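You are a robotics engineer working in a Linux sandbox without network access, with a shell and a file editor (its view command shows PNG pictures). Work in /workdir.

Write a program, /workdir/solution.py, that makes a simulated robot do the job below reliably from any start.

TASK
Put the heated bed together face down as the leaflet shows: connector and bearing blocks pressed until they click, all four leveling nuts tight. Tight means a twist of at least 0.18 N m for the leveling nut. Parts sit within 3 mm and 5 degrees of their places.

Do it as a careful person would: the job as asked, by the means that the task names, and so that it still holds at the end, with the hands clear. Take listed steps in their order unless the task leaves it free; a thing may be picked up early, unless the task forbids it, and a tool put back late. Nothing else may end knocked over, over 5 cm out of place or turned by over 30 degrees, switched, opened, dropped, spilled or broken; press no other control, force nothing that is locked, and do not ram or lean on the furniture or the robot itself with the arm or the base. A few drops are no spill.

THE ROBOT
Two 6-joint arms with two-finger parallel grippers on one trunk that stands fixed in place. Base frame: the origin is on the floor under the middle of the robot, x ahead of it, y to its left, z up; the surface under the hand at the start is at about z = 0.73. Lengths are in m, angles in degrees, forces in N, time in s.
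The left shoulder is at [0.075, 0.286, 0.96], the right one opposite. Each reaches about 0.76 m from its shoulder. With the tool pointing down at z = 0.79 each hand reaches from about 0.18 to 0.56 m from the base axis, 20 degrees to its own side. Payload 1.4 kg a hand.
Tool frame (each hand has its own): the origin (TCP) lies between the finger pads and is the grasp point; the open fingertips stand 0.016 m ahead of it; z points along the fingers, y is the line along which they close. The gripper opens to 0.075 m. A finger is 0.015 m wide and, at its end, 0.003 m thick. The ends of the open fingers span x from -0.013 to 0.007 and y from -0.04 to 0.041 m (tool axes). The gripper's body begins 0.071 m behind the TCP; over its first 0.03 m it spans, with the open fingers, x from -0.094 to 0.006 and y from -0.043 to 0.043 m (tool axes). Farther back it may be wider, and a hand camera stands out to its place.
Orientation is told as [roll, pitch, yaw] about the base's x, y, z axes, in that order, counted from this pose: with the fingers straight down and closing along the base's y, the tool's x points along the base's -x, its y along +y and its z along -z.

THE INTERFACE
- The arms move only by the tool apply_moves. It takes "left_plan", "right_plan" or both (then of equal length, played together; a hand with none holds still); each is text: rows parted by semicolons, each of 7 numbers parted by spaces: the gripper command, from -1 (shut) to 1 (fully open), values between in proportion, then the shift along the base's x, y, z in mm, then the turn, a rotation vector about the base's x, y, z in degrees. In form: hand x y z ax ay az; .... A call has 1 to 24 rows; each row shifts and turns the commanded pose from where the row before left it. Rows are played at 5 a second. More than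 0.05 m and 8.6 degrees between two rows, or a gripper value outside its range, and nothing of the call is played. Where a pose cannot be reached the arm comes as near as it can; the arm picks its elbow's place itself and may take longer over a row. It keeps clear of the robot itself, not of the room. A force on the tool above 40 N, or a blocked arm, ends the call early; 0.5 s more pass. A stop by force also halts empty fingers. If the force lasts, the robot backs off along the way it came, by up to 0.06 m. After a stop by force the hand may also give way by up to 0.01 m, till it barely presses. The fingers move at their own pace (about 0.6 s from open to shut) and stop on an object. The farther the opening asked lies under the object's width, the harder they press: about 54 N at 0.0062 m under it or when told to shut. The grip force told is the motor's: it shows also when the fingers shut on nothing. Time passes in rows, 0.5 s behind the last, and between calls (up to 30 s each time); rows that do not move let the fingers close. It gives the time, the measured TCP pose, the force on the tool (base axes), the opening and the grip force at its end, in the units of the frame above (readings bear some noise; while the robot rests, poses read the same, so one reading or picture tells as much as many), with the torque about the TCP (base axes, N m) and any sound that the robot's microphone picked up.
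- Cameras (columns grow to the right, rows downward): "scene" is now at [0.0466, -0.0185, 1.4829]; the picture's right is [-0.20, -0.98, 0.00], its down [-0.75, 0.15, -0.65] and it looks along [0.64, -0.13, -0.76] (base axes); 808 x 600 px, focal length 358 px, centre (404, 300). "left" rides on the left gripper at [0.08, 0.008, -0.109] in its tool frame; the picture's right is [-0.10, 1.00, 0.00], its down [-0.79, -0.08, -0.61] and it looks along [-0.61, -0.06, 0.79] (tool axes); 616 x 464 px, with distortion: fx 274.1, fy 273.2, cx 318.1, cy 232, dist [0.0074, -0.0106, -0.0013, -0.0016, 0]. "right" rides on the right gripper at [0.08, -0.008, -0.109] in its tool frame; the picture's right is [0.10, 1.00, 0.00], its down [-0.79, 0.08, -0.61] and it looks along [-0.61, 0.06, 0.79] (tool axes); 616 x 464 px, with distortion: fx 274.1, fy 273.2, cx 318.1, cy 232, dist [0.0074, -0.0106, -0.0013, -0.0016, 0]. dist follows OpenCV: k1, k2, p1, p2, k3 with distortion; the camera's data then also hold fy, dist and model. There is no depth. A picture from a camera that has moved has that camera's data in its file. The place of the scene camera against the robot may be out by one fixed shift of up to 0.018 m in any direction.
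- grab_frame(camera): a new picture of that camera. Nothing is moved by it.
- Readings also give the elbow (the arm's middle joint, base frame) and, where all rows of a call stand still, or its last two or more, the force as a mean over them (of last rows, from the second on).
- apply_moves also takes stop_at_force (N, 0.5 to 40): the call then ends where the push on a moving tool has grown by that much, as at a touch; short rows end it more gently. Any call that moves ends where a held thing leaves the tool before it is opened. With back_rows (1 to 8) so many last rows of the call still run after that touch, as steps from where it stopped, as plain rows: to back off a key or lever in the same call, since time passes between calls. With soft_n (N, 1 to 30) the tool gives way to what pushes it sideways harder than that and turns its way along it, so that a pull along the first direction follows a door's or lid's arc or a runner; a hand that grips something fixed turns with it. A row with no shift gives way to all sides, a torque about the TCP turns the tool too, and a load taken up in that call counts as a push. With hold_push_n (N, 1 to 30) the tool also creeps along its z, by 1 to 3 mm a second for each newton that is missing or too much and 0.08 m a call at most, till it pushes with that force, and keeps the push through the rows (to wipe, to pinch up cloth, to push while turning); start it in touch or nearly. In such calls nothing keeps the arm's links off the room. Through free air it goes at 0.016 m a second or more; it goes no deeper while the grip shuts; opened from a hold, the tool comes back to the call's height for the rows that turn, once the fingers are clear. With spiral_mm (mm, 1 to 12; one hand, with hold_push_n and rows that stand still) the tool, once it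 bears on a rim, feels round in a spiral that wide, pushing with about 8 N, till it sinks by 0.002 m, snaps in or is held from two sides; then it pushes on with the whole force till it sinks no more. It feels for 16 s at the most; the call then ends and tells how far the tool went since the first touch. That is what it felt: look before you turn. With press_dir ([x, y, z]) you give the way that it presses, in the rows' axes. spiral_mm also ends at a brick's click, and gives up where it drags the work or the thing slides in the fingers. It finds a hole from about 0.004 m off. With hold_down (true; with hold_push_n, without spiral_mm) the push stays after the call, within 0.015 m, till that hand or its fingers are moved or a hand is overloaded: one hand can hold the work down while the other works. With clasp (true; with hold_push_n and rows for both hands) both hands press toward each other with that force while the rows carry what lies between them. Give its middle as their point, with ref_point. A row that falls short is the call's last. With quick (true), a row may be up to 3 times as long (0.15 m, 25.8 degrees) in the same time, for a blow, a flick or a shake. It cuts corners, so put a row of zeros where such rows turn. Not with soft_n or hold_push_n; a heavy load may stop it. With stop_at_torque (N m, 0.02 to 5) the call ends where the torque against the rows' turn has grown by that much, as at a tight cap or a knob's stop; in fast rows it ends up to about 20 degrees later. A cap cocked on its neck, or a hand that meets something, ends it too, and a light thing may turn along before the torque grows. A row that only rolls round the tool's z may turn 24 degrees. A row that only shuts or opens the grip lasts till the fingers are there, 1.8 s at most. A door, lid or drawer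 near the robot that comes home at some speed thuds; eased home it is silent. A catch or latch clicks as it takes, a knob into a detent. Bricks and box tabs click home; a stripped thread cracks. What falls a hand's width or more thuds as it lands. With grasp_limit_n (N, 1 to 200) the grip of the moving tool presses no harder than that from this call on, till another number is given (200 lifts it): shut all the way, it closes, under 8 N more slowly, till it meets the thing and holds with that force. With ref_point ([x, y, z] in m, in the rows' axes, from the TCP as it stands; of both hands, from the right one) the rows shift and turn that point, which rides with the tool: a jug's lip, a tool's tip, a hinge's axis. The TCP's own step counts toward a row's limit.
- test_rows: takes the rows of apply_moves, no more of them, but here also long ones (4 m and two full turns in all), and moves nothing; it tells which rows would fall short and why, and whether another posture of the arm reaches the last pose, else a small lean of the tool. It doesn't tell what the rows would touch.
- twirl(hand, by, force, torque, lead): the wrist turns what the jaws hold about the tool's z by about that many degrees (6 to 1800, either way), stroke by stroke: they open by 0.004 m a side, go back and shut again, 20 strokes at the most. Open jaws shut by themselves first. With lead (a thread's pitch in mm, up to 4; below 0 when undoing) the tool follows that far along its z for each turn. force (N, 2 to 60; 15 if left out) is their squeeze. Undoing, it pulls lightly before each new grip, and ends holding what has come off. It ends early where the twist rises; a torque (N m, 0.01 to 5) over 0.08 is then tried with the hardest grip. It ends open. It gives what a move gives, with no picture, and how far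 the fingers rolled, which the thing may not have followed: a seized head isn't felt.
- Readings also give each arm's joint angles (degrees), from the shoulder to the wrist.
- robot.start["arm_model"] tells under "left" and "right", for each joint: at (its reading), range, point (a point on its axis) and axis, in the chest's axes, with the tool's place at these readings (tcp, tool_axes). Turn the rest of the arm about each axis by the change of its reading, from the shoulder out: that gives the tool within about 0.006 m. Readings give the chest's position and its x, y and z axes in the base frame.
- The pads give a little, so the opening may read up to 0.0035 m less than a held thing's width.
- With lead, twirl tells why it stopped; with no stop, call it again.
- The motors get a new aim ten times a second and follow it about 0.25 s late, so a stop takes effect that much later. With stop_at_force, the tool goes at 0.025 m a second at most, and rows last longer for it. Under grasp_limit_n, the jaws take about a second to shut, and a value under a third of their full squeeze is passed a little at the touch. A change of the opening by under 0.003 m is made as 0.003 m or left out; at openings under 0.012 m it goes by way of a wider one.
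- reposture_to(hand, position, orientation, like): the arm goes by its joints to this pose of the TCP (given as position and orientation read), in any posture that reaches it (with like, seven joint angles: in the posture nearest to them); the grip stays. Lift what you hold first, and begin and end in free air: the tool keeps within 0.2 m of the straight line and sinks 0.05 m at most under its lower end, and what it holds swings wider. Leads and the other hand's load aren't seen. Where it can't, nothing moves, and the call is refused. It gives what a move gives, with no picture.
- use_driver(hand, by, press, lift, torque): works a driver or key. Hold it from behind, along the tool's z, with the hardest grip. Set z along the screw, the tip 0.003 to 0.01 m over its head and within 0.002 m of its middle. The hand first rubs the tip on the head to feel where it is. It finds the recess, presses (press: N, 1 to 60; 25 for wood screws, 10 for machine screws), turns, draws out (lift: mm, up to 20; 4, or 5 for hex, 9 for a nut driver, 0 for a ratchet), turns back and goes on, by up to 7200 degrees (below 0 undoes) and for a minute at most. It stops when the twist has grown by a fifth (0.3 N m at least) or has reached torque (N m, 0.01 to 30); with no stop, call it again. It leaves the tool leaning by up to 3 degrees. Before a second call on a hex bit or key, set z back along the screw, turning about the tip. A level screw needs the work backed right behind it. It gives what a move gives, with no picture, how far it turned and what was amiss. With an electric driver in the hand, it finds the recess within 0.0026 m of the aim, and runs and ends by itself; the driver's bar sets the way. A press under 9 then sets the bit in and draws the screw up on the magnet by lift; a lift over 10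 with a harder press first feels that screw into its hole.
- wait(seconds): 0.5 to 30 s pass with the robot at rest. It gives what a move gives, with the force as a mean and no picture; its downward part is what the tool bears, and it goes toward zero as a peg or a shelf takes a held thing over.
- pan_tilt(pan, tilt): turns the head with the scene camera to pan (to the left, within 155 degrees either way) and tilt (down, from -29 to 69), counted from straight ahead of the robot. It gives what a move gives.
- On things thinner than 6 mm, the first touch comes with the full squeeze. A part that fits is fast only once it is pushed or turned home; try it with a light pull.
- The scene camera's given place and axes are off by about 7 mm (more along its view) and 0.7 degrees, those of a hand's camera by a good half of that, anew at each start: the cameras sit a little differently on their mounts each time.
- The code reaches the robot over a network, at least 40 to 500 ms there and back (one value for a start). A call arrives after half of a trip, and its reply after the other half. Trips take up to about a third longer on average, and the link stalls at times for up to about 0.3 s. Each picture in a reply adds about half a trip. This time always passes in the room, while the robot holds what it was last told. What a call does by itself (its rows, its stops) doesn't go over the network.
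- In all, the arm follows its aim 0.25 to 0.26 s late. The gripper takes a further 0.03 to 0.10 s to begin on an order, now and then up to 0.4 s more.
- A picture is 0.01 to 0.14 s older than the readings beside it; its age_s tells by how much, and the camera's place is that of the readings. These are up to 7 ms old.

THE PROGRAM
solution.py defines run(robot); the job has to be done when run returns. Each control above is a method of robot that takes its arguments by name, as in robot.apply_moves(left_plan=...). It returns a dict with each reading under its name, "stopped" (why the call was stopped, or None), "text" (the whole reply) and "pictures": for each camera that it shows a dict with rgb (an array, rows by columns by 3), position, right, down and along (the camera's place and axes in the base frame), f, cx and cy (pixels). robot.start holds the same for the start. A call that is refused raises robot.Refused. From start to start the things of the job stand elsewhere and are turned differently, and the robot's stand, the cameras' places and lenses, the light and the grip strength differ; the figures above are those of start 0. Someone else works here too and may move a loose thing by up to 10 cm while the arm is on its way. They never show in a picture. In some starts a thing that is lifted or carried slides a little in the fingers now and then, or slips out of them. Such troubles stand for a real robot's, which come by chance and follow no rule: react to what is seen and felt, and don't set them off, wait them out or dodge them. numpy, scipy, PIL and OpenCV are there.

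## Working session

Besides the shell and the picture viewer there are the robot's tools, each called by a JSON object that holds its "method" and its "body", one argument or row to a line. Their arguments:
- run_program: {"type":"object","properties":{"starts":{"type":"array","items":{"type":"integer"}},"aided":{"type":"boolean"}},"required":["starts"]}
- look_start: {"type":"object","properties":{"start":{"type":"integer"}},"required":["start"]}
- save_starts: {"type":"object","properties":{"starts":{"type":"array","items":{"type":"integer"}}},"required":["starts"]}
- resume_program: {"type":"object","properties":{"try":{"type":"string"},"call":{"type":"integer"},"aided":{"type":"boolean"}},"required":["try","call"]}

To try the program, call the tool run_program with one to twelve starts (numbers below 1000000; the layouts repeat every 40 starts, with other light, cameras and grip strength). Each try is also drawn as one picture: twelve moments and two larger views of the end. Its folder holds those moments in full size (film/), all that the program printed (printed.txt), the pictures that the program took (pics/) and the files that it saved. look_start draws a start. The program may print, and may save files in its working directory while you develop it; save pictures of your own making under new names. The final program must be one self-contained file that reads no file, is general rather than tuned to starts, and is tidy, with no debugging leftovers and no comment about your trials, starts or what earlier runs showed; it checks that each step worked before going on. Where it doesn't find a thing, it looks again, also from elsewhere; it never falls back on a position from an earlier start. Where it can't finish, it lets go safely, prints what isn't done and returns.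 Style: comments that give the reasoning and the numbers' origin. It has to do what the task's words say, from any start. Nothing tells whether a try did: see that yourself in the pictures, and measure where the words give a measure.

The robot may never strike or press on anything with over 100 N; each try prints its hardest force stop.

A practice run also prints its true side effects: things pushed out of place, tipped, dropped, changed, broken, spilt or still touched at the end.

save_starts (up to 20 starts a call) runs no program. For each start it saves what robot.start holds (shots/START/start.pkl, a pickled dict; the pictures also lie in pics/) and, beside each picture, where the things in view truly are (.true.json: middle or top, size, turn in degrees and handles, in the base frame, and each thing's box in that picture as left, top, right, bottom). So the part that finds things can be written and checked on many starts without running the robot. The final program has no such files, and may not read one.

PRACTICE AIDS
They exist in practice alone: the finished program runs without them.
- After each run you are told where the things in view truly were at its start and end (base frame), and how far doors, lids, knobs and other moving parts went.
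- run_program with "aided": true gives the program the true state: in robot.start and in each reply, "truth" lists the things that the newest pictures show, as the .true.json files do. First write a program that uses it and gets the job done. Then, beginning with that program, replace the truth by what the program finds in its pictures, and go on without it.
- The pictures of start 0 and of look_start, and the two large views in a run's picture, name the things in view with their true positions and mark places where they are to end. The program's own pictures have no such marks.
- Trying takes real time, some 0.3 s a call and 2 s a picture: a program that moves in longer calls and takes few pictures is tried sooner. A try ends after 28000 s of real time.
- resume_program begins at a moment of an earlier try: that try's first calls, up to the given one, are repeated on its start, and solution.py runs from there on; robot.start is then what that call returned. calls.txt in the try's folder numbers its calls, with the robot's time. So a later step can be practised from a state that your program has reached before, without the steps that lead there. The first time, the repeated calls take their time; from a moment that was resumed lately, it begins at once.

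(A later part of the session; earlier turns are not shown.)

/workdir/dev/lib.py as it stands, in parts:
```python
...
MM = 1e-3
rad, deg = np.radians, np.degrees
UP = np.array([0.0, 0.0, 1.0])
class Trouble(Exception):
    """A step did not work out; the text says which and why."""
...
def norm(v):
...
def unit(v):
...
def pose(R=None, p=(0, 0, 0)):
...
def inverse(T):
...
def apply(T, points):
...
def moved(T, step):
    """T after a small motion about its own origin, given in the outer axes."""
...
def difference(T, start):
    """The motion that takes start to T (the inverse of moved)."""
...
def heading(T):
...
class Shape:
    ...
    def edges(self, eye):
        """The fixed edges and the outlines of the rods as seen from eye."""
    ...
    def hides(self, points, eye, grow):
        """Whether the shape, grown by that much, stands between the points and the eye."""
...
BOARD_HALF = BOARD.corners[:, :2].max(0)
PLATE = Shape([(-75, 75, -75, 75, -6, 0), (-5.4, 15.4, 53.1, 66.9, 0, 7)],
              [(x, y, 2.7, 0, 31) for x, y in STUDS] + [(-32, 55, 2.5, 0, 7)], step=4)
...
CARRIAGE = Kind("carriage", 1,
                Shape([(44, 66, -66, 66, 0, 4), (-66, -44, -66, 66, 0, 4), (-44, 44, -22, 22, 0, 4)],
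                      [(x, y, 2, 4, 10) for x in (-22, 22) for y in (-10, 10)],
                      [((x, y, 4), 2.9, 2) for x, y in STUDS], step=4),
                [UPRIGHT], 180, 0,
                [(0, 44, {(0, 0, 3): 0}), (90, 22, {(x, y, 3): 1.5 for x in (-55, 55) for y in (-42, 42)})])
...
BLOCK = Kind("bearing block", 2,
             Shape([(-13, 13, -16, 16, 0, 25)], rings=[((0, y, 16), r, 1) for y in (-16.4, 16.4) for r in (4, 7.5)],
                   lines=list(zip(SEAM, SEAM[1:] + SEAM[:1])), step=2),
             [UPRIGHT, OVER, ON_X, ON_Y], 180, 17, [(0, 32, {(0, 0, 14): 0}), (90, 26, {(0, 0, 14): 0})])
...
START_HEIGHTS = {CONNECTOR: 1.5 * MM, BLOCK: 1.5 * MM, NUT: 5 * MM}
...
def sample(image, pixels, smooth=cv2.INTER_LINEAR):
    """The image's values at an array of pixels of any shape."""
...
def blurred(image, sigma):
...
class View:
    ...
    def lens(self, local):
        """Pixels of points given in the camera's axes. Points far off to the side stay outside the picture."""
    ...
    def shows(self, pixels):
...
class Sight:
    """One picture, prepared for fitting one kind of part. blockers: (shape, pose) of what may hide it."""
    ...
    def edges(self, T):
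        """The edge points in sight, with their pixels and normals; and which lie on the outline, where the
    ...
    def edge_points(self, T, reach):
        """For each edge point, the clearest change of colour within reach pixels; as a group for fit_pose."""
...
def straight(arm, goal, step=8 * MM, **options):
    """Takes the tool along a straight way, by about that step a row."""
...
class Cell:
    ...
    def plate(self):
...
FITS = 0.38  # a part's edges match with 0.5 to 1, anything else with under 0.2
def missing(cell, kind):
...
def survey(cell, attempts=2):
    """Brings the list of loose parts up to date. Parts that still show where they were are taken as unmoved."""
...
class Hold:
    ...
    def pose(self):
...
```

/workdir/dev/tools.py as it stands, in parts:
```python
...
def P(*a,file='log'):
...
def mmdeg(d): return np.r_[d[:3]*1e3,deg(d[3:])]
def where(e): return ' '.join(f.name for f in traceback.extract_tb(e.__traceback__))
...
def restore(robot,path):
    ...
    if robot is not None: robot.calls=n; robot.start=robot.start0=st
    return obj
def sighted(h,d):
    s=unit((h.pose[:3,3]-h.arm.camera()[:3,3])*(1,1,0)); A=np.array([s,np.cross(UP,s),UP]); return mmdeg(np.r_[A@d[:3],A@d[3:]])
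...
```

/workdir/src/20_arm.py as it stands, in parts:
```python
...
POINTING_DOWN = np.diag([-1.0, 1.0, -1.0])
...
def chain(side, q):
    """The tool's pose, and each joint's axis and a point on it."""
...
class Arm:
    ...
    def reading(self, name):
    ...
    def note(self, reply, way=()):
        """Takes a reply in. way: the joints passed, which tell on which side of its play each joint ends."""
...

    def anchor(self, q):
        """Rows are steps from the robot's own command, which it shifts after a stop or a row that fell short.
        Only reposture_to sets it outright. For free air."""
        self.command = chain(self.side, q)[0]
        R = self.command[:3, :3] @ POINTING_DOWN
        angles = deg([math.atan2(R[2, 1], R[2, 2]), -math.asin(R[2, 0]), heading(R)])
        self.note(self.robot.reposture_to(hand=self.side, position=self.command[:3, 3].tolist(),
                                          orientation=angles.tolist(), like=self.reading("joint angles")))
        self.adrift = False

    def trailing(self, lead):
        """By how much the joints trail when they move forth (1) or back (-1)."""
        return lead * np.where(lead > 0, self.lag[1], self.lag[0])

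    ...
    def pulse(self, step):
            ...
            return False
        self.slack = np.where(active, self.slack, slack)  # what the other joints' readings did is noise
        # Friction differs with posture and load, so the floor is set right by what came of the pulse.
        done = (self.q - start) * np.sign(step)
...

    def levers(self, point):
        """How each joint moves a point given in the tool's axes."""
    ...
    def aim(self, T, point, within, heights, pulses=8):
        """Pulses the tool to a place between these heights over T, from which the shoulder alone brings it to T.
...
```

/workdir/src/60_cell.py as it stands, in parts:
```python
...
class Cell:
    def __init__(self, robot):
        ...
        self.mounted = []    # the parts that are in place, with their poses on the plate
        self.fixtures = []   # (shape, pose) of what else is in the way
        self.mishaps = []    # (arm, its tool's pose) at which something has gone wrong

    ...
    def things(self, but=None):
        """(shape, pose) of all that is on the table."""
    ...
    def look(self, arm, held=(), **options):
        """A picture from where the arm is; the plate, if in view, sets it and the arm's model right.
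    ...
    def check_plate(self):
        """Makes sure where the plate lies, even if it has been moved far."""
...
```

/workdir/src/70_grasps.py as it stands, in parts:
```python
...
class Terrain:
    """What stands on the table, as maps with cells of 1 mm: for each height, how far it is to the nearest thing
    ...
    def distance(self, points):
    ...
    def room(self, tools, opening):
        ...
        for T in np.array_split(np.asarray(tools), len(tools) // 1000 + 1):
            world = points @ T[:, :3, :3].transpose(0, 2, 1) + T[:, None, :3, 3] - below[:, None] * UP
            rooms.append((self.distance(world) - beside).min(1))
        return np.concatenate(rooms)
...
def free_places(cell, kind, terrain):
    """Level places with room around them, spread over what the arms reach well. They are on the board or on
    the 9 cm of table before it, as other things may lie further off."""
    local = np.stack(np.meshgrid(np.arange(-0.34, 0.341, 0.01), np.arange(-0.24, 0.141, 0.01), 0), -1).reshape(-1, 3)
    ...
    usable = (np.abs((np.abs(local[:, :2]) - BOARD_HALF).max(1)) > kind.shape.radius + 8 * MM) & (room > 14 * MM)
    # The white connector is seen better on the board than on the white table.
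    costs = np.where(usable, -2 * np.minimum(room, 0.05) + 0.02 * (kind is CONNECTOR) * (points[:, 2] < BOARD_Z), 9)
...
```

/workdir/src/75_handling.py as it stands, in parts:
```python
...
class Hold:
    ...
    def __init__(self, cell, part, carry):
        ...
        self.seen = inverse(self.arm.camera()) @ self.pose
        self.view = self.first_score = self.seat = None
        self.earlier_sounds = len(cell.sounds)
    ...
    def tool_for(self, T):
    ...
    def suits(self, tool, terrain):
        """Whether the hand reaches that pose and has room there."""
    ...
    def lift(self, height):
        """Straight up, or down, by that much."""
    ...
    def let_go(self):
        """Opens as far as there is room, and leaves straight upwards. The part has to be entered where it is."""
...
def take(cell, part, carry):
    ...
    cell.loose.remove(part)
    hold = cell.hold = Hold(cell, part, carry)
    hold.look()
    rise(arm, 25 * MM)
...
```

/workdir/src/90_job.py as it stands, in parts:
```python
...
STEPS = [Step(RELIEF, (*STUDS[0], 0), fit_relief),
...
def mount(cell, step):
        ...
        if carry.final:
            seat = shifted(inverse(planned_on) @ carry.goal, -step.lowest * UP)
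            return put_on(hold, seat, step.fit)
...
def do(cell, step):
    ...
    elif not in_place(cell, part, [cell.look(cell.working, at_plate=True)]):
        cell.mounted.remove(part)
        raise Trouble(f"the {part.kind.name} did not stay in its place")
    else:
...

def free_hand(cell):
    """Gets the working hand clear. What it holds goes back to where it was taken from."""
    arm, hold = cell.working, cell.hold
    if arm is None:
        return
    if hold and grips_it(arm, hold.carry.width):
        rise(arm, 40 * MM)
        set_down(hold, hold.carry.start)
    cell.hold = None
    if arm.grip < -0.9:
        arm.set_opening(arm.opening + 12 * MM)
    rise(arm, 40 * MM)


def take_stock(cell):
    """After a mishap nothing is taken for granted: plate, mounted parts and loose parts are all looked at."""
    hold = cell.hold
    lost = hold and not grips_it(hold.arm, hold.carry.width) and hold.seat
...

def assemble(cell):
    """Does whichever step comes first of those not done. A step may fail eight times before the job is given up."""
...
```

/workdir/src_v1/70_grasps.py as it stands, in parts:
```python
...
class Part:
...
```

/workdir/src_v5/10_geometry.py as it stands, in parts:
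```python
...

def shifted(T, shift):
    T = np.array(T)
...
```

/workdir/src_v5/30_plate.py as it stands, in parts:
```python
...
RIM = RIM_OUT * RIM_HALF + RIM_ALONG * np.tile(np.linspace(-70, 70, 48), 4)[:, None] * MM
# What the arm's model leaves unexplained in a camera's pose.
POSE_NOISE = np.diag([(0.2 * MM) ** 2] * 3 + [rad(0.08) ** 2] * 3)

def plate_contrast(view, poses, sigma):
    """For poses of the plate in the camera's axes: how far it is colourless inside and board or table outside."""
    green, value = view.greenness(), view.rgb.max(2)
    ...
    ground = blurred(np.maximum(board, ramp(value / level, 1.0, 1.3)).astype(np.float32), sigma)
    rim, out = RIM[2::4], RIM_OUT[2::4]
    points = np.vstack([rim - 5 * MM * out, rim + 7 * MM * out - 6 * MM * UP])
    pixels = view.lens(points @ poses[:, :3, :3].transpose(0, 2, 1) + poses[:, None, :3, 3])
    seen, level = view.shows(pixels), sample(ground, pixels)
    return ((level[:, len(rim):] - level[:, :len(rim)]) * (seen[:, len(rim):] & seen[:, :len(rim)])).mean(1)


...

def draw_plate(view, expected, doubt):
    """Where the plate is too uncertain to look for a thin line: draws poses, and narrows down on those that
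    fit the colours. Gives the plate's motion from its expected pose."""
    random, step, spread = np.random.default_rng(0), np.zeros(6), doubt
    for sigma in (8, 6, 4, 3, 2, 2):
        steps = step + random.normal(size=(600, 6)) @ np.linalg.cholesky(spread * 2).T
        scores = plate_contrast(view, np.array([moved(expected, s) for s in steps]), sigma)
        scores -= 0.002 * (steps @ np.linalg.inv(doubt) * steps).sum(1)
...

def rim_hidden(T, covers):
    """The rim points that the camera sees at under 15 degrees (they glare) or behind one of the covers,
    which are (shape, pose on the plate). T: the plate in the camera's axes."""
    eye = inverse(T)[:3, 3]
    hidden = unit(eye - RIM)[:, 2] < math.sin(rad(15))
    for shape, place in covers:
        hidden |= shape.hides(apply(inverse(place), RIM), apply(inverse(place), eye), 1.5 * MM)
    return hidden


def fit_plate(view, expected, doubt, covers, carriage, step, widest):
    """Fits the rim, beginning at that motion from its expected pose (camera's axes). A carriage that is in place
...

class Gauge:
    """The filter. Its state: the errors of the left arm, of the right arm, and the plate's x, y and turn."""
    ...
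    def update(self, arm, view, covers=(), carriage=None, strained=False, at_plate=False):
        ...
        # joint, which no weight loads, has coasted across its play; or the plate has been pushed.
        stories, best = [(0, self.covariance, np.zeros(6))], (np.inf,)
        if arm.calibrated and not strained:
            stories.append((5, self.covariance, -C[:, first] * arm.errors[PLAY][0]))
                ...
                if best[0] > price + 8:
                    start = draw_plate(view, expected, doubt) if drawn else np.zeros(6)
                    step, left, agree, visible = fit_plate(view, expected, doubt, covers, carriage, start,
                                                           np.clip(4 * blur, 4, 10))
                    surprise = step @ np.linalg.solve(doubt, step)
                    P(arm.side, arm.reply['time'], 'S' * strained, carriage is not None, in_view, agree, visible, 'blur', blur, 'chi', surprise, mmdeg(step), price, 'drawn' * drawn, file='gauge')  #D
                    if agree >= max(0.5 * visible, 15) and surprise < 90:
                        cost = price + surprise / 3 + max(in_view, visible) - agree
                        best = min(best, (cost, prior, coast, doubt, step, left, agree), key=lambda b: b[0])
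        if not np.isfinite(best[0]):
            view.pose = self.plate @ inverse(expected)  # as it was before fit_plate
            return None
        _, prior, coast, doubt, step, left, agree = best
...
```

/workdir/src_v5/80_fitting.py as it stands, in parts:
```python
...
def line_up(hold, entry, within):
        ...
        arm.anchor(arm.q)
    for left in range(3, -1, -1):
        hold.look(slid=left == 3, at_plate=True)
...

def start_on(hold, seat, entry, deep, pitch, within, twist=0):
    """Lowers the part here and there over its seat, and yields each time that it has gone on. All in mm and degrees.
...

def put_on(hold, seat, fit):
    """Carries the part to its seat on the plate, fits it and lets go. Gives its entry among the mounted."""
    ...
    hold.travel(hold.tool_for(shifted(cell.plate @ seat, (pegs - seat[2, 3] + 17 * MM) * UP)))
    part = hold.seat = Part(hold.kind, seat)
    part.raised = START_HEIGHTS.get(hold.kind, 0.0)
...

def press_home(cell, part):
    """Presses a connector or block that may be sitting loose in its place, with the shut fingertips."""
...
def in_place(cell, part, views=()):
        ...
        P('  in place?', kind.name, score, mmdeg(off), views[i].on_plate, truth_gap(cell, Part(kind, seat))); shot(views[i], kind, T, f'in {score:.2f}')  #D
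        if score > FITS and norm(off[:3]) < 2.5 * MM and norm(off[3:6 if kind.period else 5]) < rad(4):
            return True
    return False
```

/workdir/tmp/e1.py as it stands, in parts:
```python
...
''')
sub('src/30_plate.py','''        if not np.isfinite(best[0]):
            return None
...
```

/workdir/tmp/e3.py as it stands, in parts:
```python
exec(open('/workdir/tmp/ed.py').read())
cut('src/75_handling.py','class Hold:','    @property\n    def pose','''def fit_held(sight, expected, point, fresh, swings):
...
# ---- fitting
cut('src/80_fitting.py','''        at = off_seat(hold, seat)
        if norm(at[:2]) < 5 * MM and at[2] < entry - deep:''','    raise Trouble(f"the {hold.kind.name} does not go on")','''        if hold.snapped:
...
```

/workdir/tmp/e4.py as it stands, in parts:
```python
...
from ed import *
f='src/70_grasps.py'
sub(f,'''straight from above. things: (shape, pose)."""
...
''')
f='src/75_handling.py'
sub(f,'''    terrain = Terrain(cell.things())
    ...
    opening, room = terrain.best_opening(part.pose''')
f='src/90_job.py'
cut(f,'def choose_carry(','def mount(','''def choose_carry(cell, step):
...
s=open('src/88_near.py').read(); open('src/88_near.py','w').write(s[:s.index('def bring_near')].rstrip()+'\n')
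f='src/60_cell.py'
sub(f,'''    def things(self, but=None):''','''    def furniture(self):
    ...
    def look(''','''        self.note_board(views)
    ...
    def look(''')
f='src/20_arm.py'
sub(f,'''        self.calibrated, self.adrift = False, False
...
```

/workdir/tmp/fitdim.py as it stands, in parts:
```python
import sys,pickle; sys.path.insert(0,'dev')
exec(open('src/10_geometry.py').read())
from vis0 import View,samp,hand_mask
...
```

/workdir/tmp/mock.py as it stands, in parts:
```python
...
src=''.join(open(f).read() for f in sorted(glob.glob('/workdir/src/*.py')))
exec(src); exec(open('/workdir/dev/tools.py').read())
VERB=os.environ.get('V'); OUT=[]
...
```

```bash
cd /workdir; cp -r src src_v6; cat > tmp/e5.py <<'E'
exec(open('/workdir/tmp/ed.py').read())
f='src/30_plate.py'
sub(f,'''def plate_contrast(view, poses, sigma):
    """For poses of the plate in the camera's axes: how far it is colourless inside and board or table outside."""''',
'''def plate_contrast(view, poses, sigma, counted=slice(None)):
    """For poses of the plate in the camera's axes: how far it is colourless inside and board or table outside,
    at the counted ones of the OUTSIDE points."""''')
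sub(f,'''    rim, out = RIM[2::4], RIM_OUT[2::4]
    points = np.vstack([rim - 5 * MM * out, rim + 7 * MM * out - 6 * MM * UP])
    pixels = view.lens(points @ poses[:, :3, :3].transpose(0, 2, 1) + poses[:, None, :3, 3])
    seen, level = view.shows(pixels), sample(ground, pixels)
    return ((level[:, len(rim):] - level[:, :len(rim)]) * (seen[:, len(rim):] & seen[:, :len(rim)])).mean(1)
''','''    points = np.vstack([INSIDE[counted], OUTSIDE[counted]])
    pixels = view.lens(points @ poses[:, :3, :3].transpose(0, 2, 1) + poses[:, None, :3, 3])
    (inner, outer), seen = np.hsplit(sample(ground, pixels), 2), np.hsplit(view.shows(pixels), 2)
    return ((outer - inner) * (seen[0] & seen[1])).sum(1) / len(OUTSIDE)
''')
sub(f,'''# What the arm's model leaves''','''INSIDE, OUTSIDE = (RIM - 5 * MM * RIM_OUT)[2::4], (RIM + 7 * MM * RIM_OUT - 6 * MM * UP)[2::4]
# What the arm's model leaves''')
sub(f,'''def draw_plate(view, expected, doubt):''','''def draw_plate(view, expected, doubt, covers):''')
sub(f,'''    random, step, spread = np.random.default_rng(0), np.zeros(6), doubt
''','''    random, step, spread = np.random.default_rng(0), np.zeros(6), doubt
    counted = ~covered(OUTSIDE, inverse(expected)[:3, 3], covers)
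''')
sub(f,'''for s in steps]), sigma)''','''for s in steps]), sigma, counted)''')
cut(f,'def rim_hidden(T, covers):','def fit_plate(','''def rim_hidden(T, covers):
    """The rim points that are covered or that the camera sees at under 15 degrees, where they glare.
    T: the plate in the camera's axes."""
    eye = inverse(T)[:3, 3]
    return covered(RIM, eye, covers) | (unit(eye - RIM)[:, 2] < math.sin(rad(15)))


''')
sub(f,'''def draw_plate(view''','''def covered(points, eye, covers):
    """Which points lie behind one of the covers, which are (shape, pose). All is in the plate's axes."""
    hidden = np.zeros(len(points), bool)
    for shape, place in covers:
        hidden |= shape.hides(apply(inverse(place), points), apply(inverse(place), eye), 1.5 * MM)
    return hidden


def draw_plate(view''')
sub(f,'draw_plate(view, expected, doubt) if','draw_plate(view, expected, doubt, covers) if')
E
python3 tmp/e5.py; cat > tmp/g3.py <<'E'
exec(open('/workdir/tmp/rl.py').read())
import time
rng=np.random.default_rng(1); res=collections.defaultdict(list)
for run in sys.argv[1:]:
    cs=sorted(glob.glob(f'/workdir/runs/{run}/c0[789]*.pkl'),key=lambda f:int(f[:-4].split('_')[-1])); n=[int(f[:-4].split('_')[-1]) for f in cs]
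    vs=list(looks(run,n[0]-4,n[-1])); vs=vs[::max(1,len(vs)//8)]
    for v in vs:
        cell=restore(None,cs[max(0,np.searchsorted(n,v.call)-1)])
        covers=[(PLATE,pose(p=-2*MM*UP))]+[(p.kind.shape,p.pose) for p in cell.mounted]
        if v.kind is BLOCK and not v.name.startswith(('ex','take')): covers.append((BLOCK.shape,inverse(cell.plate)@v.T))
        car=next(p.pose for p in cell.mounted if p.kind is CARRIAGE); vp=v.pose.copy()
        E=inverse(vp)@cell.plate
        if (v.shows(v.lens(apply(E,RIM)))&~rim_hidden(E,covers)).sum()<40: continue
        small=np.diag([1e-3]*3+[.005]*3)**2
        st,_,ag,vis=fit_plate(v,E,small,covers,car,np.zeros(6),5); E=moved(E,st)
        if ag<.6*vis: continue
        for k in range(3):
            d=np.r_[rng.normal(0,.010,2),0,0,0,rng.normal(0,rad(6))]
            X=E@moved(np.eye(4),d); A=np.kron(np.eye(2),X[:3,:3])
            doubt=A@np.diag(np.array([.012,.012,.0005,.002,.002,rad(8)])**2)@A.T
            for name,cv in (('old',[]),('new',covers)):
                t=time.time(); s0=draw_plate(v,X,doubt,cv); s,_,a,vi=fit_plate(v,X,doubt,covers,car,s0,10)
                e=difference(moved(X,s),E); e0=difference(moved(X,s0),E); ok=norm(e[:3])<.0015 and norm(e[3:])<rad(1)
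                res[name].append((ok,a/vi,norm(e0[:3])*1e3,time.time()-t))
for name,r in res.items():
    r=np.array(r); ok=r[:,0]>0
    print(name,len(r),'ok',ok.mean().round(2),'start err',(np.percentile(r[:,2],[50,90])),'true share',np.percentile(r[ok,1]*100,[0,10,50]),'false shares',np.sort(r[~ok,1]*100)[::-1][:14],'t',r[:,3].mean())
E
OMP_NUM_THREADS=1 timeout 550 python3 -u tmp/g3.py 033_start28 033_start5 033_start9 033_start16 033_start25 033_start30
```

```text
old 75 ok 0.39 start err [ 6.1 20.7] true share [61.1 66.1 87.6] false shares [90.6 89.4 87.2 57.  53.2 52.3 50.6 49.1 46.5 45.8 45.2 44.5 41.5 40.8] t 0.17593589782714844
new 75 ok 0.44 start err [ 6.9 23.3] true share [64.4 65.2 86.8] false shares [87.8 55.2 52.7 52.3 50.6 50.  49.5 49.5 47.6 47.2 46.8 45.1 44.9 44.8] t 0.1702436923980713
```

```bash
cd /workdir; cat > tmp/g4.py <<'E'
exec(open('/workdir/tmp/rl.py').read())
import time
def draw2(view, expected, doubt, covers, carriage, w=1.0, n=600, sig=(8,6,4,3,2,2),keep=25,seed=0):
    random, step, spread = np.random.default_rng(seed), np.zeros(6), doubt
    counted = ~covered(OUTSIDE, inverse(expected)[:3, 3], covers)
    view.pose=inverse(expected)
    sight=Sight(view,CARRIAGE,[c for c in covers if c[0] is not CARRIAGE.shape])
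    pts,_,nor,_=sight.edges(carriage); k=len(pts)//120+1; pts,nor=apply(carriage,pts[::k]),nor[::k]
    gx,gy=sight.slopes; xx,yy,xy=(gx*gx).sum(2),(gy*gy).sum(2),(gx*gy).sum(2); m=xx+yy+40
    field=np.dstack([(xx-yy)/m,2*xy/m]); dirs=np.c_[nor[:,0]**2-nor[:,1]**2,2*nor[:,0]*nor[:,1]]
    for sigma in sig:
        steps = step + random.normal(size=(n, 6)) @ np.linalg.cholesky(spread * 2).T
        poses=np.array([moved(expected, s) for s in steps])
        scores = plate_contrast(view, poses, sigma, counted)
        px=view.lens(pts @ poses[:, :3, :3].transpose(0, 2, 1) + poses[:, None, :3, 3])
        scores += w*sigma/2*((sample(blurred(field,sigma),px)*dirs).sum(2)*view.shows(px)).mean(1)
        scores -= 0.002 * (steps @ np.linalg.inv(doubt) * steps).sum(1)
        elite = steps[np.argsort(-scores)[:keep]]
        step, spread = elite.mean(0), np.cov(elite.T) + 0.02 * spread
    return step
rng=np.random.default_rng(1); res=collections.defaultdict(list)
for run in sys.argv[1:]:
    cs=sorted(glob.glob(f'/workdir/runs/{run}/c0[789]*.pkl'),key=lambda f:int(f[:-4].split('_')[-1])); n=[int(f[:-4].split('_')[-1]) for f in cs]
    vs=list(looks(run,n[0]-4,n[-1])); vs=vs[::max(1,len(vs)//8)]
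    for v in vs:
        cell=restore(None,cs[max(0,np.searchsorted(n,v.call)-1)])
        covers=[(PLATE,pose(p=-2*MM*UP))]+[(p.kind.shape,p.pose) for p in cell.mounted]
        if v.kind is BLOCK and not v.name.startswith(('ex','take')): covers.append((BLOCK.shape,inverse(cell.plate)@v.T))
        car=next(p.pose for p in cell.mounted if p.kind is CARRIAGE); vp=v.pose.copy()
        E=inverse(vp)@cell.plate
        if (v.shows(v.lens(apply(E,RIM)))&~rim_hidden(E,covers)).sum()<40: continue
        small=np.diag([1e-3]*3+[.005]*3)**2
        st,_,ag,vis=fit_plate(v,E,small,covers,car,np.zeros(6),5); E=moved(E,st)
        if ag<.6*vis: continue
        for k in range(3):
            d=np.r_[rng.normal(0,.010,2),0,0,0,rng.normal(0,rad(6))]
            X=E@moved(np.eye(4),d); A=np.kron(np.eye(2),X[:3,:3])
            doubt=A@np.diag(np.array([.012,.012,.0005,.002,.002,rad(8)])**2)@A.T
            for name,kw in (('w0',dict(w=0)),('w1',dict(w=1)),('w3',dict(w=3)),('w1 n1500',dict(w=1,n=1500,sig=(6,4,3,2,2)))):
                t=time.time(); s0=draw2(v,X,doubt,covers,car,**kw); s,_,a,vi=fit_plate(v,X,doubt,covers,car,s0,10)
                e=difference(moved(X,s),E); e0=difference(moved(X,s0),E); ok=norm(e[:3])<.0015 and norm(e[3:])<rad(1)
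                res[name].append((ok,a/vi,norm(e0[:3])*1e3,time.time()-t))
                if name=='w1' and not ok: print(run,v.call,v.name,mmdeg(d),mmdeg(e0),a,vi,norm(E[:3,3]).__round__(2))
for name,r in res.items():
    r=np.array(r); ok=r[:,0]>0
    print(name,len(r),'ok',ok.mean().round(2),'start err',(np.percentile(r[:,2],[50,90])),'true share',np.percentile(r[ok,1]*100,[0,10,50]),'false shares',np.sort(r[~ok,1]*100)[::-1][:10],'t',r[:,3].mean())
E
OMP_NUM_THREADS=1 timeout 550 python3 -u tmp/g4.py 033_start28 033_start5 033_start9 033_start16 033_start25 033_start30 | tail -30
```

```text
033_start28 442 0.80 97 [3.5 8.2 0.  0.  0.  2. ] [-0.3  2.3  1.4 -0.  -0.   0. ] 79 179 0.16
033_start28 442 0.80 97 [-13.    9.1   0.    0.    0.    2.7] [-0.2  2.2  1.7 -0.1  0.1 -0. ] 82 178 0.16
033_start28 442 0.80 97 [-5.4  5.8  0.   0.   0.   2.2] [-0.9  2.3  1.9 -0.1  0.1 -0. ] 84 177 0.16
033_start28 505 0.47 128 [-27.1 -18.9   0.    0.    0.   -1. ] [12.1  0.9  1.1  0.1 -1.8 -0.1] 81 177 0.17
033_start28 533 0.49 136 [ 21.2 -11.1   0.    0.    0.   -2.3] [12.2  0.8  2.1  0.2 -1.7 -0.2] 93 185 0.18
033_start28 561 0.44 123 [ -5.1 -16.5   0.    0.    0.    1. ] [ 7.4  0.7  1.   0.1  0.7 -0.1] 91 185 0.18
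033_start28 561 0.44 123 [  1.1 -12.3   0.    0.    0.   -4.1] [14.3  0.5  3.8 -0.  -0.2  0. ] 81 194 0.18
033_start9 712 0.30 77 [-8.1  7.5  0.   0.   0.   1.5] [  1.1  -2.4 -14.    0.3  -1.7   0.2] 66 171 0.2
033_start9 712 0.30 77 [ 9.  -3.5  0.   0.   0.  -8.9] [  1.1  -2.4 -14.2   0.3  -2.    0.3] 66 175 0.2
033_start9 712 0.30 77 [-1.1 -4.5  0.   0.   0.   4.7] [  1.   -2.4 -14.1   0.3  -1.8   0.3] 68 173 0.2
033_start9 761 take 0.63 [ -2.6  10.6   0.    0.    0.  -13.5] [-26.9   1.1   1.5  -0.1   0.3  -2. ] 19 95 0.27
033_start9 761 take 0.63 [-1.4  0.3  0.   0.   0.  -8.6] [-27.6  -0.7   1.3  -0.2   0.4  -3.3] 17 96 0.27
033_start9 812 ex 0.55 [ 3.8 -8.8  0.   0.   0.  -9.1] [  5.7 -33.9 -34.8   0.1  -2.8   2.7] 24 86 0.41
033_start9 841 0.70 133 [17.5 -1.1  0.   0.   0.  -4.1] [ 0.9 -0.2  1.1 -0.  -0.7  0.4] 132 165 0.18
033_start9 841 0.70 133 [ 1.4 -1.9  0.   0.   0.   5.1] [ 0.8 -0.1  1.1 -0.1 -0.5  0.4] 132 165 0.18
033_start9 841 0.70 133 [ 0.3  0.1  0.   0.   0.  -4.3] [ 0.8 -0.2  1.3 -0.  -0.5  0.3] 133 165 0.18
033_start16 688 0.67 85 [ 15.2 -15.2   0.    0.    0.  -14.8] [-0.3  1.5  0.9 -0.1  1.4 -0.8] 64 175 0.16
033_start25 479 0.65 76 [ 1.1 -0.3  0.   0.   0.   1. ] [ 2.4  0.8  1.8  0.1  1.  -0.6] 75 84 0.33
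033_start25 479 0.65 76 [-16.7   8.3   0.    0.    0.   -3.4] [11.  16.5 24.2 -0.   7.6 -5.1] 25 81 0.33
033_start25 479 0.65 76 [-11.7   6.4   0.    0.    0.    7.9] [ 2.5  0.1  1.2  0.1  1.8 -1.1] 72 83 0.33
w0 75 ok 0.44 start err [ 6.9 23.3] true share [64.4 65.2 86.8] false shares [87.8 55.2 52.7 52.3 50.6 50.  49.5 49.5 47.6 47.2] t 0.21147765477498373
w1 75 ok 0.73 start err [ 1.5 13.5] true share [36.  62.7 74.9] false shares [89.3 86.7 80.6 80.  80.  50.3 49.2 47.5 46.1 45.8] t 0.21071622212727864
w3 75 ok 0.64 start err [ 2.  37.9] true share [40.  53.5 74.9] false shares [80.6 80.  80.  58.7 58.1 57.5 52.9 50.8 50.3 45.1] t 0.21075295448303222
w1 n1500 75 ok 0.76 start err [ 1.5 10.4] true share [46.5 62.5 76.8] false shares [89.3 88.1 80.6 80.  80.  53.8 51.4 49.7 49.5 47.2] t 0.2478940200805664
```

```bash
cd /workdir; cat > tmp/e6.py <<'E'
exec(open('/workdir/tmp/ed.py').read())
f='src/30_plate.py'
cut(f,'def draw_plate(view','class Gauge:','''def rim_hidden(T, covers):
    """The rim points that are covered or that the camera sees at under 15 degrees, where they glare.
    T: the plate in the camera's axes."""
    eye = inverse(T)[:3, 3]
    return covered(RIM, eye, covers) | (unit(eye - RIM)[:, 2] < math.sin(rad(15)))


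class PlateFit:
    """Finds the plate in a picture, as a motion from its expected pose in the camera's axes. A carriage that is in
    place hides much of the rim but is as good a gauge itself; carriage is its pose on the plate, or None."""

    def __init__(self, view, expected, covers, carriage):
        self.view, self.expected, self.covers, self.carriage = view, expected, covers, carriage
        self.sight = carriage is not None and Sight(view, CARRIAGE, [c for c in covers if c[0] is not CARRIAGE.shape])

    @contextlib.contextmanager
    def posed(self, step):
        """For the while, the picture's pose is one in the plate's axes."""
        before, self.view.pose = self.view.pose, inverse(moved(self.expected, step))
        yield
        self.view.pose = before

    def carriage_match(self, poses, sigma):
        """For poses of the plate: how well the carriage's edges run along edges in the picture, blurred by sigma."""
        with self.posed(np.zeros(6)):
            points, _, normals, _ = (a[::2] for a in self.sight.edges(self.carriage))
        # Directions are doubled, so that an edge counts the same from either side.
        slopes = self.sight.slopes[0] + 1j * self.sight.slopes[1]
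        edges = (slopes ** 2).sum(2) / ((np.abs(slopes) ** 2).sum(2) + 40)
        pixels = self.view.lens(apply_all(poses, apply(self.carriage, points)))
        found = sample(blurred(np.dstack([edges.real, edges.imag]), sigma), pixels) @ (1, 1j)
        return ((found / (normals @ (1, 1j)) ** 2).real * self.view.shows(pixels)).sum(1) / (len(points) + 10)

    def draw(self, doubt):
        """Where the plate is too uncertain to look for a thin line: draws poses, and narrows down on the best."""
        random, step, spread = np.random.default_rng(0), np.zeros(6), doubt
        counted = ~covered(OUTSIDE, inverse(self.expected)[:3, 3], self.covers)
        for sigma in (8, 6, 4, 3, 2, 2):
            steps = step + random.normal(size=(1000, 6)) @ np.linalg.cholesky(spread * 2).T
            poses = np.array([moved(self.expected, s) for s in steps])
            scores = plate_contrast(self.view, poses, sigma, counted)
            if self.sight:
                scores += sigma / 2 * self.carriage_match(poses, sigma)
            elite = steps[np.argsort(0.002 * (steps @ np.linalg.inv(doubt) * steps).sum(1) - scores)[:25]]
            step, spread = elite.mean(0), np.cov(elite.T) + 0.02 * spread
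        return step

    def fit(self, doubt, step, widest):
        """Fits the edges, beginning at that motion and looking that many pixels far. Gives the motion, its
        covariance, and the numbers of edge points that agree and that should be visible."""
        view, expected = self.view, self.expected
        hidden = rim_hidden(moved(expected, step), self.covers)
        for reach, sigma in ((widest, 0.4 * widest), (0.6 * widest, 0.2 * widest), (3, 0.7), (2, 0.35)):
            *found, visible = rim_points(view, moved(expected, step), reach, hidden)
            groups = [(view, np.eye(4), *found)]
            if self.sight:  # its edges are less sharp, so every second point will do
                with self.posed(step):
                    points, pixels, normals = (a[::2] for a in self.sight.edge_points(self.carriage, reach)[2:])
                groups.append((view, np.eye(4), apply(self.carriage, points), pixels, normals))
                visible += len(points)
            step, covariance, gaps = fit_pose(expected, doubt, step, groups, sigma)
        agree = np.abs(gaps) < np.where(np.arange(len(gaps)) < len(found[0]), 0.5, 0.8)
        return step, covariance, agree.sum(), visible


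''')
sub(f,'''view.lens(points @ poses[:, :3, :3].transpose(0, 2, 1) + poses[:, None, :3, 3])''','view.lens(apply_all(poses, points))')
sub('src/10_geometry.py','''def shifted(T, shift):''','''def apply_all(poses, points):
    return points @ poses[:, :3, :3].transpose(0, 2, 1) + poses[:, None, :3, 3]


def shifted(T, shift):''')
sub('src/70_grasps.py','''            world = points @ T[:, :3, :3].transpose(0, 2, 1) + T[:, None, :3, 3] - below[:, None] * UP
            rooms.append((self.distance(world) - beside).min(1))''','''            rooms.append((self.distance(apply_all(T, points) - below[:, None] * UP) - beside).min(1))''')
sub(f,'''        stories, best = [(0, self.covariance, np.zeros(6))], (np.inf,)
''','''        stories, best, plate = [(0, self.covariance, np.zeros(6))], (np.inf,), PlateFit(view, expected, covers, carriage)
''')
cut(f,'''                    start = draw_plate(''','''                    surprise = step''','''                    start, reach = (plate.draw(doubt), 6) if drawn else (np.zeros(6), np.clip(4 * blur, 4, 10))
                    step, left, agree, visible = plate.fit(doubt, start, reach)
''')
sub(f,'''                    if agree >= max(0.5 * visible, 15) and surprise < 90:
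''','''                    # Two of the four sides agree with any slide along them, so a jump has to have more.
                    share = 0.62 if max(norm(step[:3]) / (4 * MM), norm(step[3:]) / rad(3)) > 1 else 0.5
                    if agree >= max(share * visible, 15) and surprise < 90:
''')
sub(f,'''            view.pose = self.plate @ inverse(expected)  # as it was before fit_plate
''','')
E
python3 tmp/e6.py; python3 - <<'E'
s=open('/workdir/tmp/g3.py').read()
s=s.replace("st,_,ag,vis=fit_plate(v,E,small,covers,car,np.zeros(6),5)","st,_,ag,vis=PlateFit(v,E,covers,car).fit(small,np.zeros(6),5)")
s=s.replace("for name,cv in (('old',[]),('new',covers)):","for name,cv in (('4',4),('6',6),('10',10)):")
s=s.replace("s0=draw_plate(v,X,doubt,cv); s,_,a,vi=fit_plate(v,X,doubt,covers,car,s0,10)","F=PlateFit(v,X,covers,car); s0=F.draw(doubt) if cv==4 else s0; s,_,a,vi=F.fit(doubt,s0,cv)")
open('/workdir/tmp/g3.py','w').write(s)
E
OMP_NUM_THREADS=1 timeout 550 python3 -u tmp/g3.py 033_start28 033_start5 033_start9 033_start16 033_start25 033_start30
```

```text
4 75 ok 0.69 start err [ 1.4 10.4] true share [52.5 63.3 78.2] false shares [90.5 88.1 79.9 79.9 77.4 61.3 50.3 49.4 49.4 49.2 48.6 48.  44.4 42.9] t 0.3510245704650879
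6 75 ok 0.71 start err [ 1.4 10.4] true share [54.3 64.3 77.7] false shares [88.1 77.4 77.4 76.8 59.8 54.3 54.  52.4 51.7 47.6 47.6 47.4 47.1 41.1] t 0.05513924280802409
10 75 ok 0.79 start err [ 1.4 10.4] true share [39.7 65.  73.3] false shares [88.2 80.6 80.  80.  58.  51.4 49.5 47.1 43.5 40.7 40.2 38.  37.7 27.7] t 0.056053635279337564
```

```bash
cd /workdir; cat > tmp/e7.py <<'E'
exec(open('/workdir/tmp/ed.py').read())
f='src/30_plate.py'
cut(f,'''                    start, reach = (plate.draw''','''                    surprise = step''','''                    start = plate.draw(doubt) if drawn else np.zeros(6)
                    step, left, agree, visible = plate.fit(doubt, start, np.clip(4 * blur, 4, 10))
''')
f='src/20_arm.py'
cut(f,'    def anchor(self, q):','    def trailing(','''    def anchor(self, q):
        """Rows are steps from the robot's own command, which it shifts after a stop or a row that fell short.
        Only reposture_to sets it outright; where that is refused, things stay as they are. For free air."""
        T, self.adrift = chain(self.side, q)[0], False
        R = T[:3, :3] @ POINTING_DOWN
        angles = deg([math.atan2(R[2, 1], R[2, 2]), -math.asin(R[2, 0]), heading(R)])
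        with contextlib.suppress(self.robot.Refused):
            self.note(self.robot.reposture_to(hand=self.side, position=T[:3, 3].tolist(), orientation=angles.tolist(),
                                              like=self.reading("joint angles")))
            self.command = T
        P('anchor', self.side, self.reply['time'], deg(self.q - q), file='pulses')  #D

''')
sub(f,'''        self.slack = np.where(active, self.slack, slack)  # what the other joints' readings did is noise
''','''        P('  did', (100 * deg(self.q - start)).round(), file='pulses')  #D
        if (np.abs(self.q - start) * ~active).max() > rad(0.3):  # joints creep if the robot's command has shifted
            self.anchor(self.q)
            return True
        self.slack = np.where(active, self.slack, slack)  # what the other joints' readings did is noise
''')
f='src/70_grasps.py'
sub(f,'''They are on the board or on
    the 9 cm of table before it, as other things may lie further off."""''','''They are on the board or on
    the 9 cm of table before its middle, as the table ends or other things lie further off."""''')
sub(f,'''    # The white connector is seen better''','''    usable &= (local[:, 1] > -BOARD_HALF[1]) | (np.abs(local[:, 0]) < 0.22)
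    # The white connector is seen better''')
f='src/80_fitting.py'
cut(f,'''    for left in range(3, -1, -1):''','''def start_on(''','''    for attempt in range(7):
        hold.look(slid=not attempt, at_plate=True)
        if hold.view.on_plate is None and attempt > 2:
            raise Trouble("the bed plate is no longer where it was")
        target = cell.plate @ entry
        tool = hold.tool_for(target)
        if not attempt and not hold.suits(tool, Terrain(cell.things())):
            raise Trouble(f"the {hold.kind.name} has shifted too far in the fingers")
        shoulder, gap = arm.levers(hold.point)[:, 1], difference(target, hold.pose)
        miss = shoulder * gap[2] / shoulder[2] - gap
        # After three rounds, anything will do from where the search still has a chance.
        allowed, sunken = (1.3 * within, 0) if attempt < 3 else (within + np.r_[2 * MM, rad([2, 1.5])], 2.5 * MM)
        near = np.array([norm(miss[:2]), norm(miss[3:5]), abs(miss[5])]) < allowed
        if near.all() and -8 * MM < gap[2] < sunken and hold.view.on_plate is not None:
            P('  try', hold.arm.reply['time'], 'looks', attempt + 1, 'miss', sighted(hold, miss), 'height', -gap[2] * 1e3)  #D
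            return -gap[2]
        if attempt in (0, 1, 3, 4) and (not near[1] or norm(gap[:3]) > 25 * MM):
            # A glide strays by up to a centimetre, so it keeps well above the pegs.
            if -gap[2] < 10 * MM:
                hold.lift(gap[2] + 14 * MM)
            straight(arm, hold.tool_for(moved(target, shoulder * 14 * MM / shoulder[2])), 5 * MM)
        arm.aim(tool, hold.point, within, (1.5 * MM, 6 * MM), 7)
    raise Trouble(f"the hand does not get the {hold.kind.name} over its place")


''')
cut(f,'''    part = hold.seat = Part(hold.kind, seat)''','''def press_home(''','''    part = seated(hold.kind, seat)
    try:
        fit(hold, seat)
    except Trouble:
        if not hold.snapped:
            raise
    if hold.snapped:
        part.raised, part.tight = 0.0, True
    cell.mounted.append(part)
    hold.let_go()
    cell.gauge.loosen(1 * MM, rad(0.5))
    return part


''')
sub(f,'''def put_on(hold, seat, fit):''','''def seated(kind, seat):
    """The entry for a part that has just been put on."""
    part = Part(kind, seat)
    part.raised = START_HEIGHTS.get(kind, 0.0)
    return part


def put_on(hold, seat, fit):''')
sub(f,'''        if score > FITS and norm(off[:3]) < 2.5 * MM and norm(off[3:6 if kind.period else 5]) < rad(4):
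            return True
    return False''','''        if views[i].on_plate is not None and score > FITS:
            if norm(off[:3]) < 2.5 * MM and norm(off[3:6 if kind.period else 5]) < rad(4):
                return True
    if all(view.on_plate is None for view in views[-2:]):
        raise Trouble("the bed plate is no longer where it was")
    return False''')
sub('src/75_handling.py','self.view = self.first_score = self.seat = None','self.view = self.first_score = None')
f='src/90_job.py'
sub(f,'''        cell.mounted.remove(part)
        raise Trouble(f"the {part.kind.name} did not stay''','''        raise Trouble(f"the {part.kind.name} did not stay''')
sub(f,'''            seat = shifted(inverse(planned_on)''','''            cell.begun.add(STEPS.index(step))
            seat = shifted(inverse(planned_on)''')
cut(f,'''    hold = cell.hold
    lost =''','''def assemble(''','''    free_hand(cell)
    cell.check_plate()
    for step in (STEPS[i] for i in sorted(cell.begun)):
        part = step.part(cell)
        if part is None:  # one that is missing may have slipped out of the fingers right into its place
            part = seated(step.kind, step.seat)
            if missing(cell, step.kind) and in_place(cell, part):
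                cell.mounted.append(part)
            continue
        fast = part.kind in START_HEIGHTS and part.raised < START_HEIGHTS[part.kind] / 2
        hidden = part.kind in UNDER_CARRIAGE and not any(other.kind is CARRIAGE for other in cell.loose)
        if not fast and not hidden and not in_place(cell, part):
            cell.mounted.remove(part)
    survey(cell)


''')
sub('src/60_cell.py','''        self.fixtures = []''','''        self.begun = set()   # the numbers of the steps for which a part has been brought to the plate
        self.fixtures = []''')
sub('dev/tools.py','''    return obj
def sighted''','''    if not hasattr(obj,'begun') and hasattr(obj,'mounted'): obj.begun=set(range(len(obj.mounted)))
    return obj
def sighted''')
E
python3 tmp/e7.py; ./res.sh 033_start11/c05_488.pkl 7 5000
```

```text
built 2817 lines; long: [945]
```

{"method": "resume_program", "body": {
  "try": "033_start11",
  "call": 488,
  "aided": true
}}

```text
start 11: the program ran to its end; ended at 1094 s after 125 calls; force stops 0; side effects: none; picture: runs/034_start11/film.png
truly, at the start (base frame, m): heated bed plate middle [0.578, -0.022, 0.76], turned -160.0 degrees; strain relief middle [0.478, 0.154, 0.748], turned 13.0 degrees; tall bed spacer middle [0.373, 0.388, 0.739], turned -68.0 degrees; tall bed spacer middle [0.423, 0.233, 0.751], turned 76.0 degrees; short bed spacer middle [0.333, 0.141, 0.736], turned 42.0 degrees; tall bed spacer middle [0.418, 0.104, 0.751], turned 161.0 degrees; bed carriage middle [0.603, 0.216, 0.756], turned -90.0 degrees; heater connector middle [0.42, 0.149, 0.748], turned -159.0 degrees; linear bearing block middle [0.426, -0.013, 0.754], turned -140.0 degrees; linear bearing block middle [0.357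, -0.272, 0.743], turned -32.0 degrees; leveling nut middle [0.439, -0.139, 0.748], turned -70.0 degrees; leveling nut middle [0.463, -0.318, 0.748], turned -145.0 degrees; leveling nut middle [0.35, -0.064, 0.736], turned -48.0 degrees; leveling nut middle [0.67, -0.289, 0.748], turned -57.0 degrees; green work board middle [0.542, 0.001, 0.74], turned -90.0 degrees
truly, at the end (base frame, m): heated bed plate middle [0.49, -0.183, 0.76], turned -165.0 degrees; strain relief middle [0.55, -0.24, 0.755], turned -166.0 degrees; tall bed spacer middle [0.53, -0.117, 0.758], turned -122.0 degrees; tall bed spacer middle [0.424, -0.144, 0.758], turned 8.0 degrees; short bed spacer middle [0.558, -0.223, 0.76], turned 10.0 degrees; tall bed spacer middle [0.451, -0.25, 0.758], turned 112.0 degrees; bed carriage middle [0.49, -0.183, 0.772], turned -165.0 degrees; heater connector middle [0.5, -0.243, 0.76], turned -166.0 degrees; linear bearing block middle [0.426, -0.013, 0.754], turned -140.0 degrees; linear bearing block middle [0.357, -0.272, 0.743], turned -32.0 degrees; leveling nut middle [0.327, 0.025, 0.736], turned -38.0 degrees; leveling nut middle [0.463, -0.318, 0.748], turned -145.0 degrees; leveling nut middle [0.35, -0.064, 0.736], turned -48.0 degrees; leveling nut middle [0.67, -0.289, 0.748], turned -57.0 degrees; green work board middle [0.542, 0.001, 0.74], turned -90.0 degrees
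enough
```

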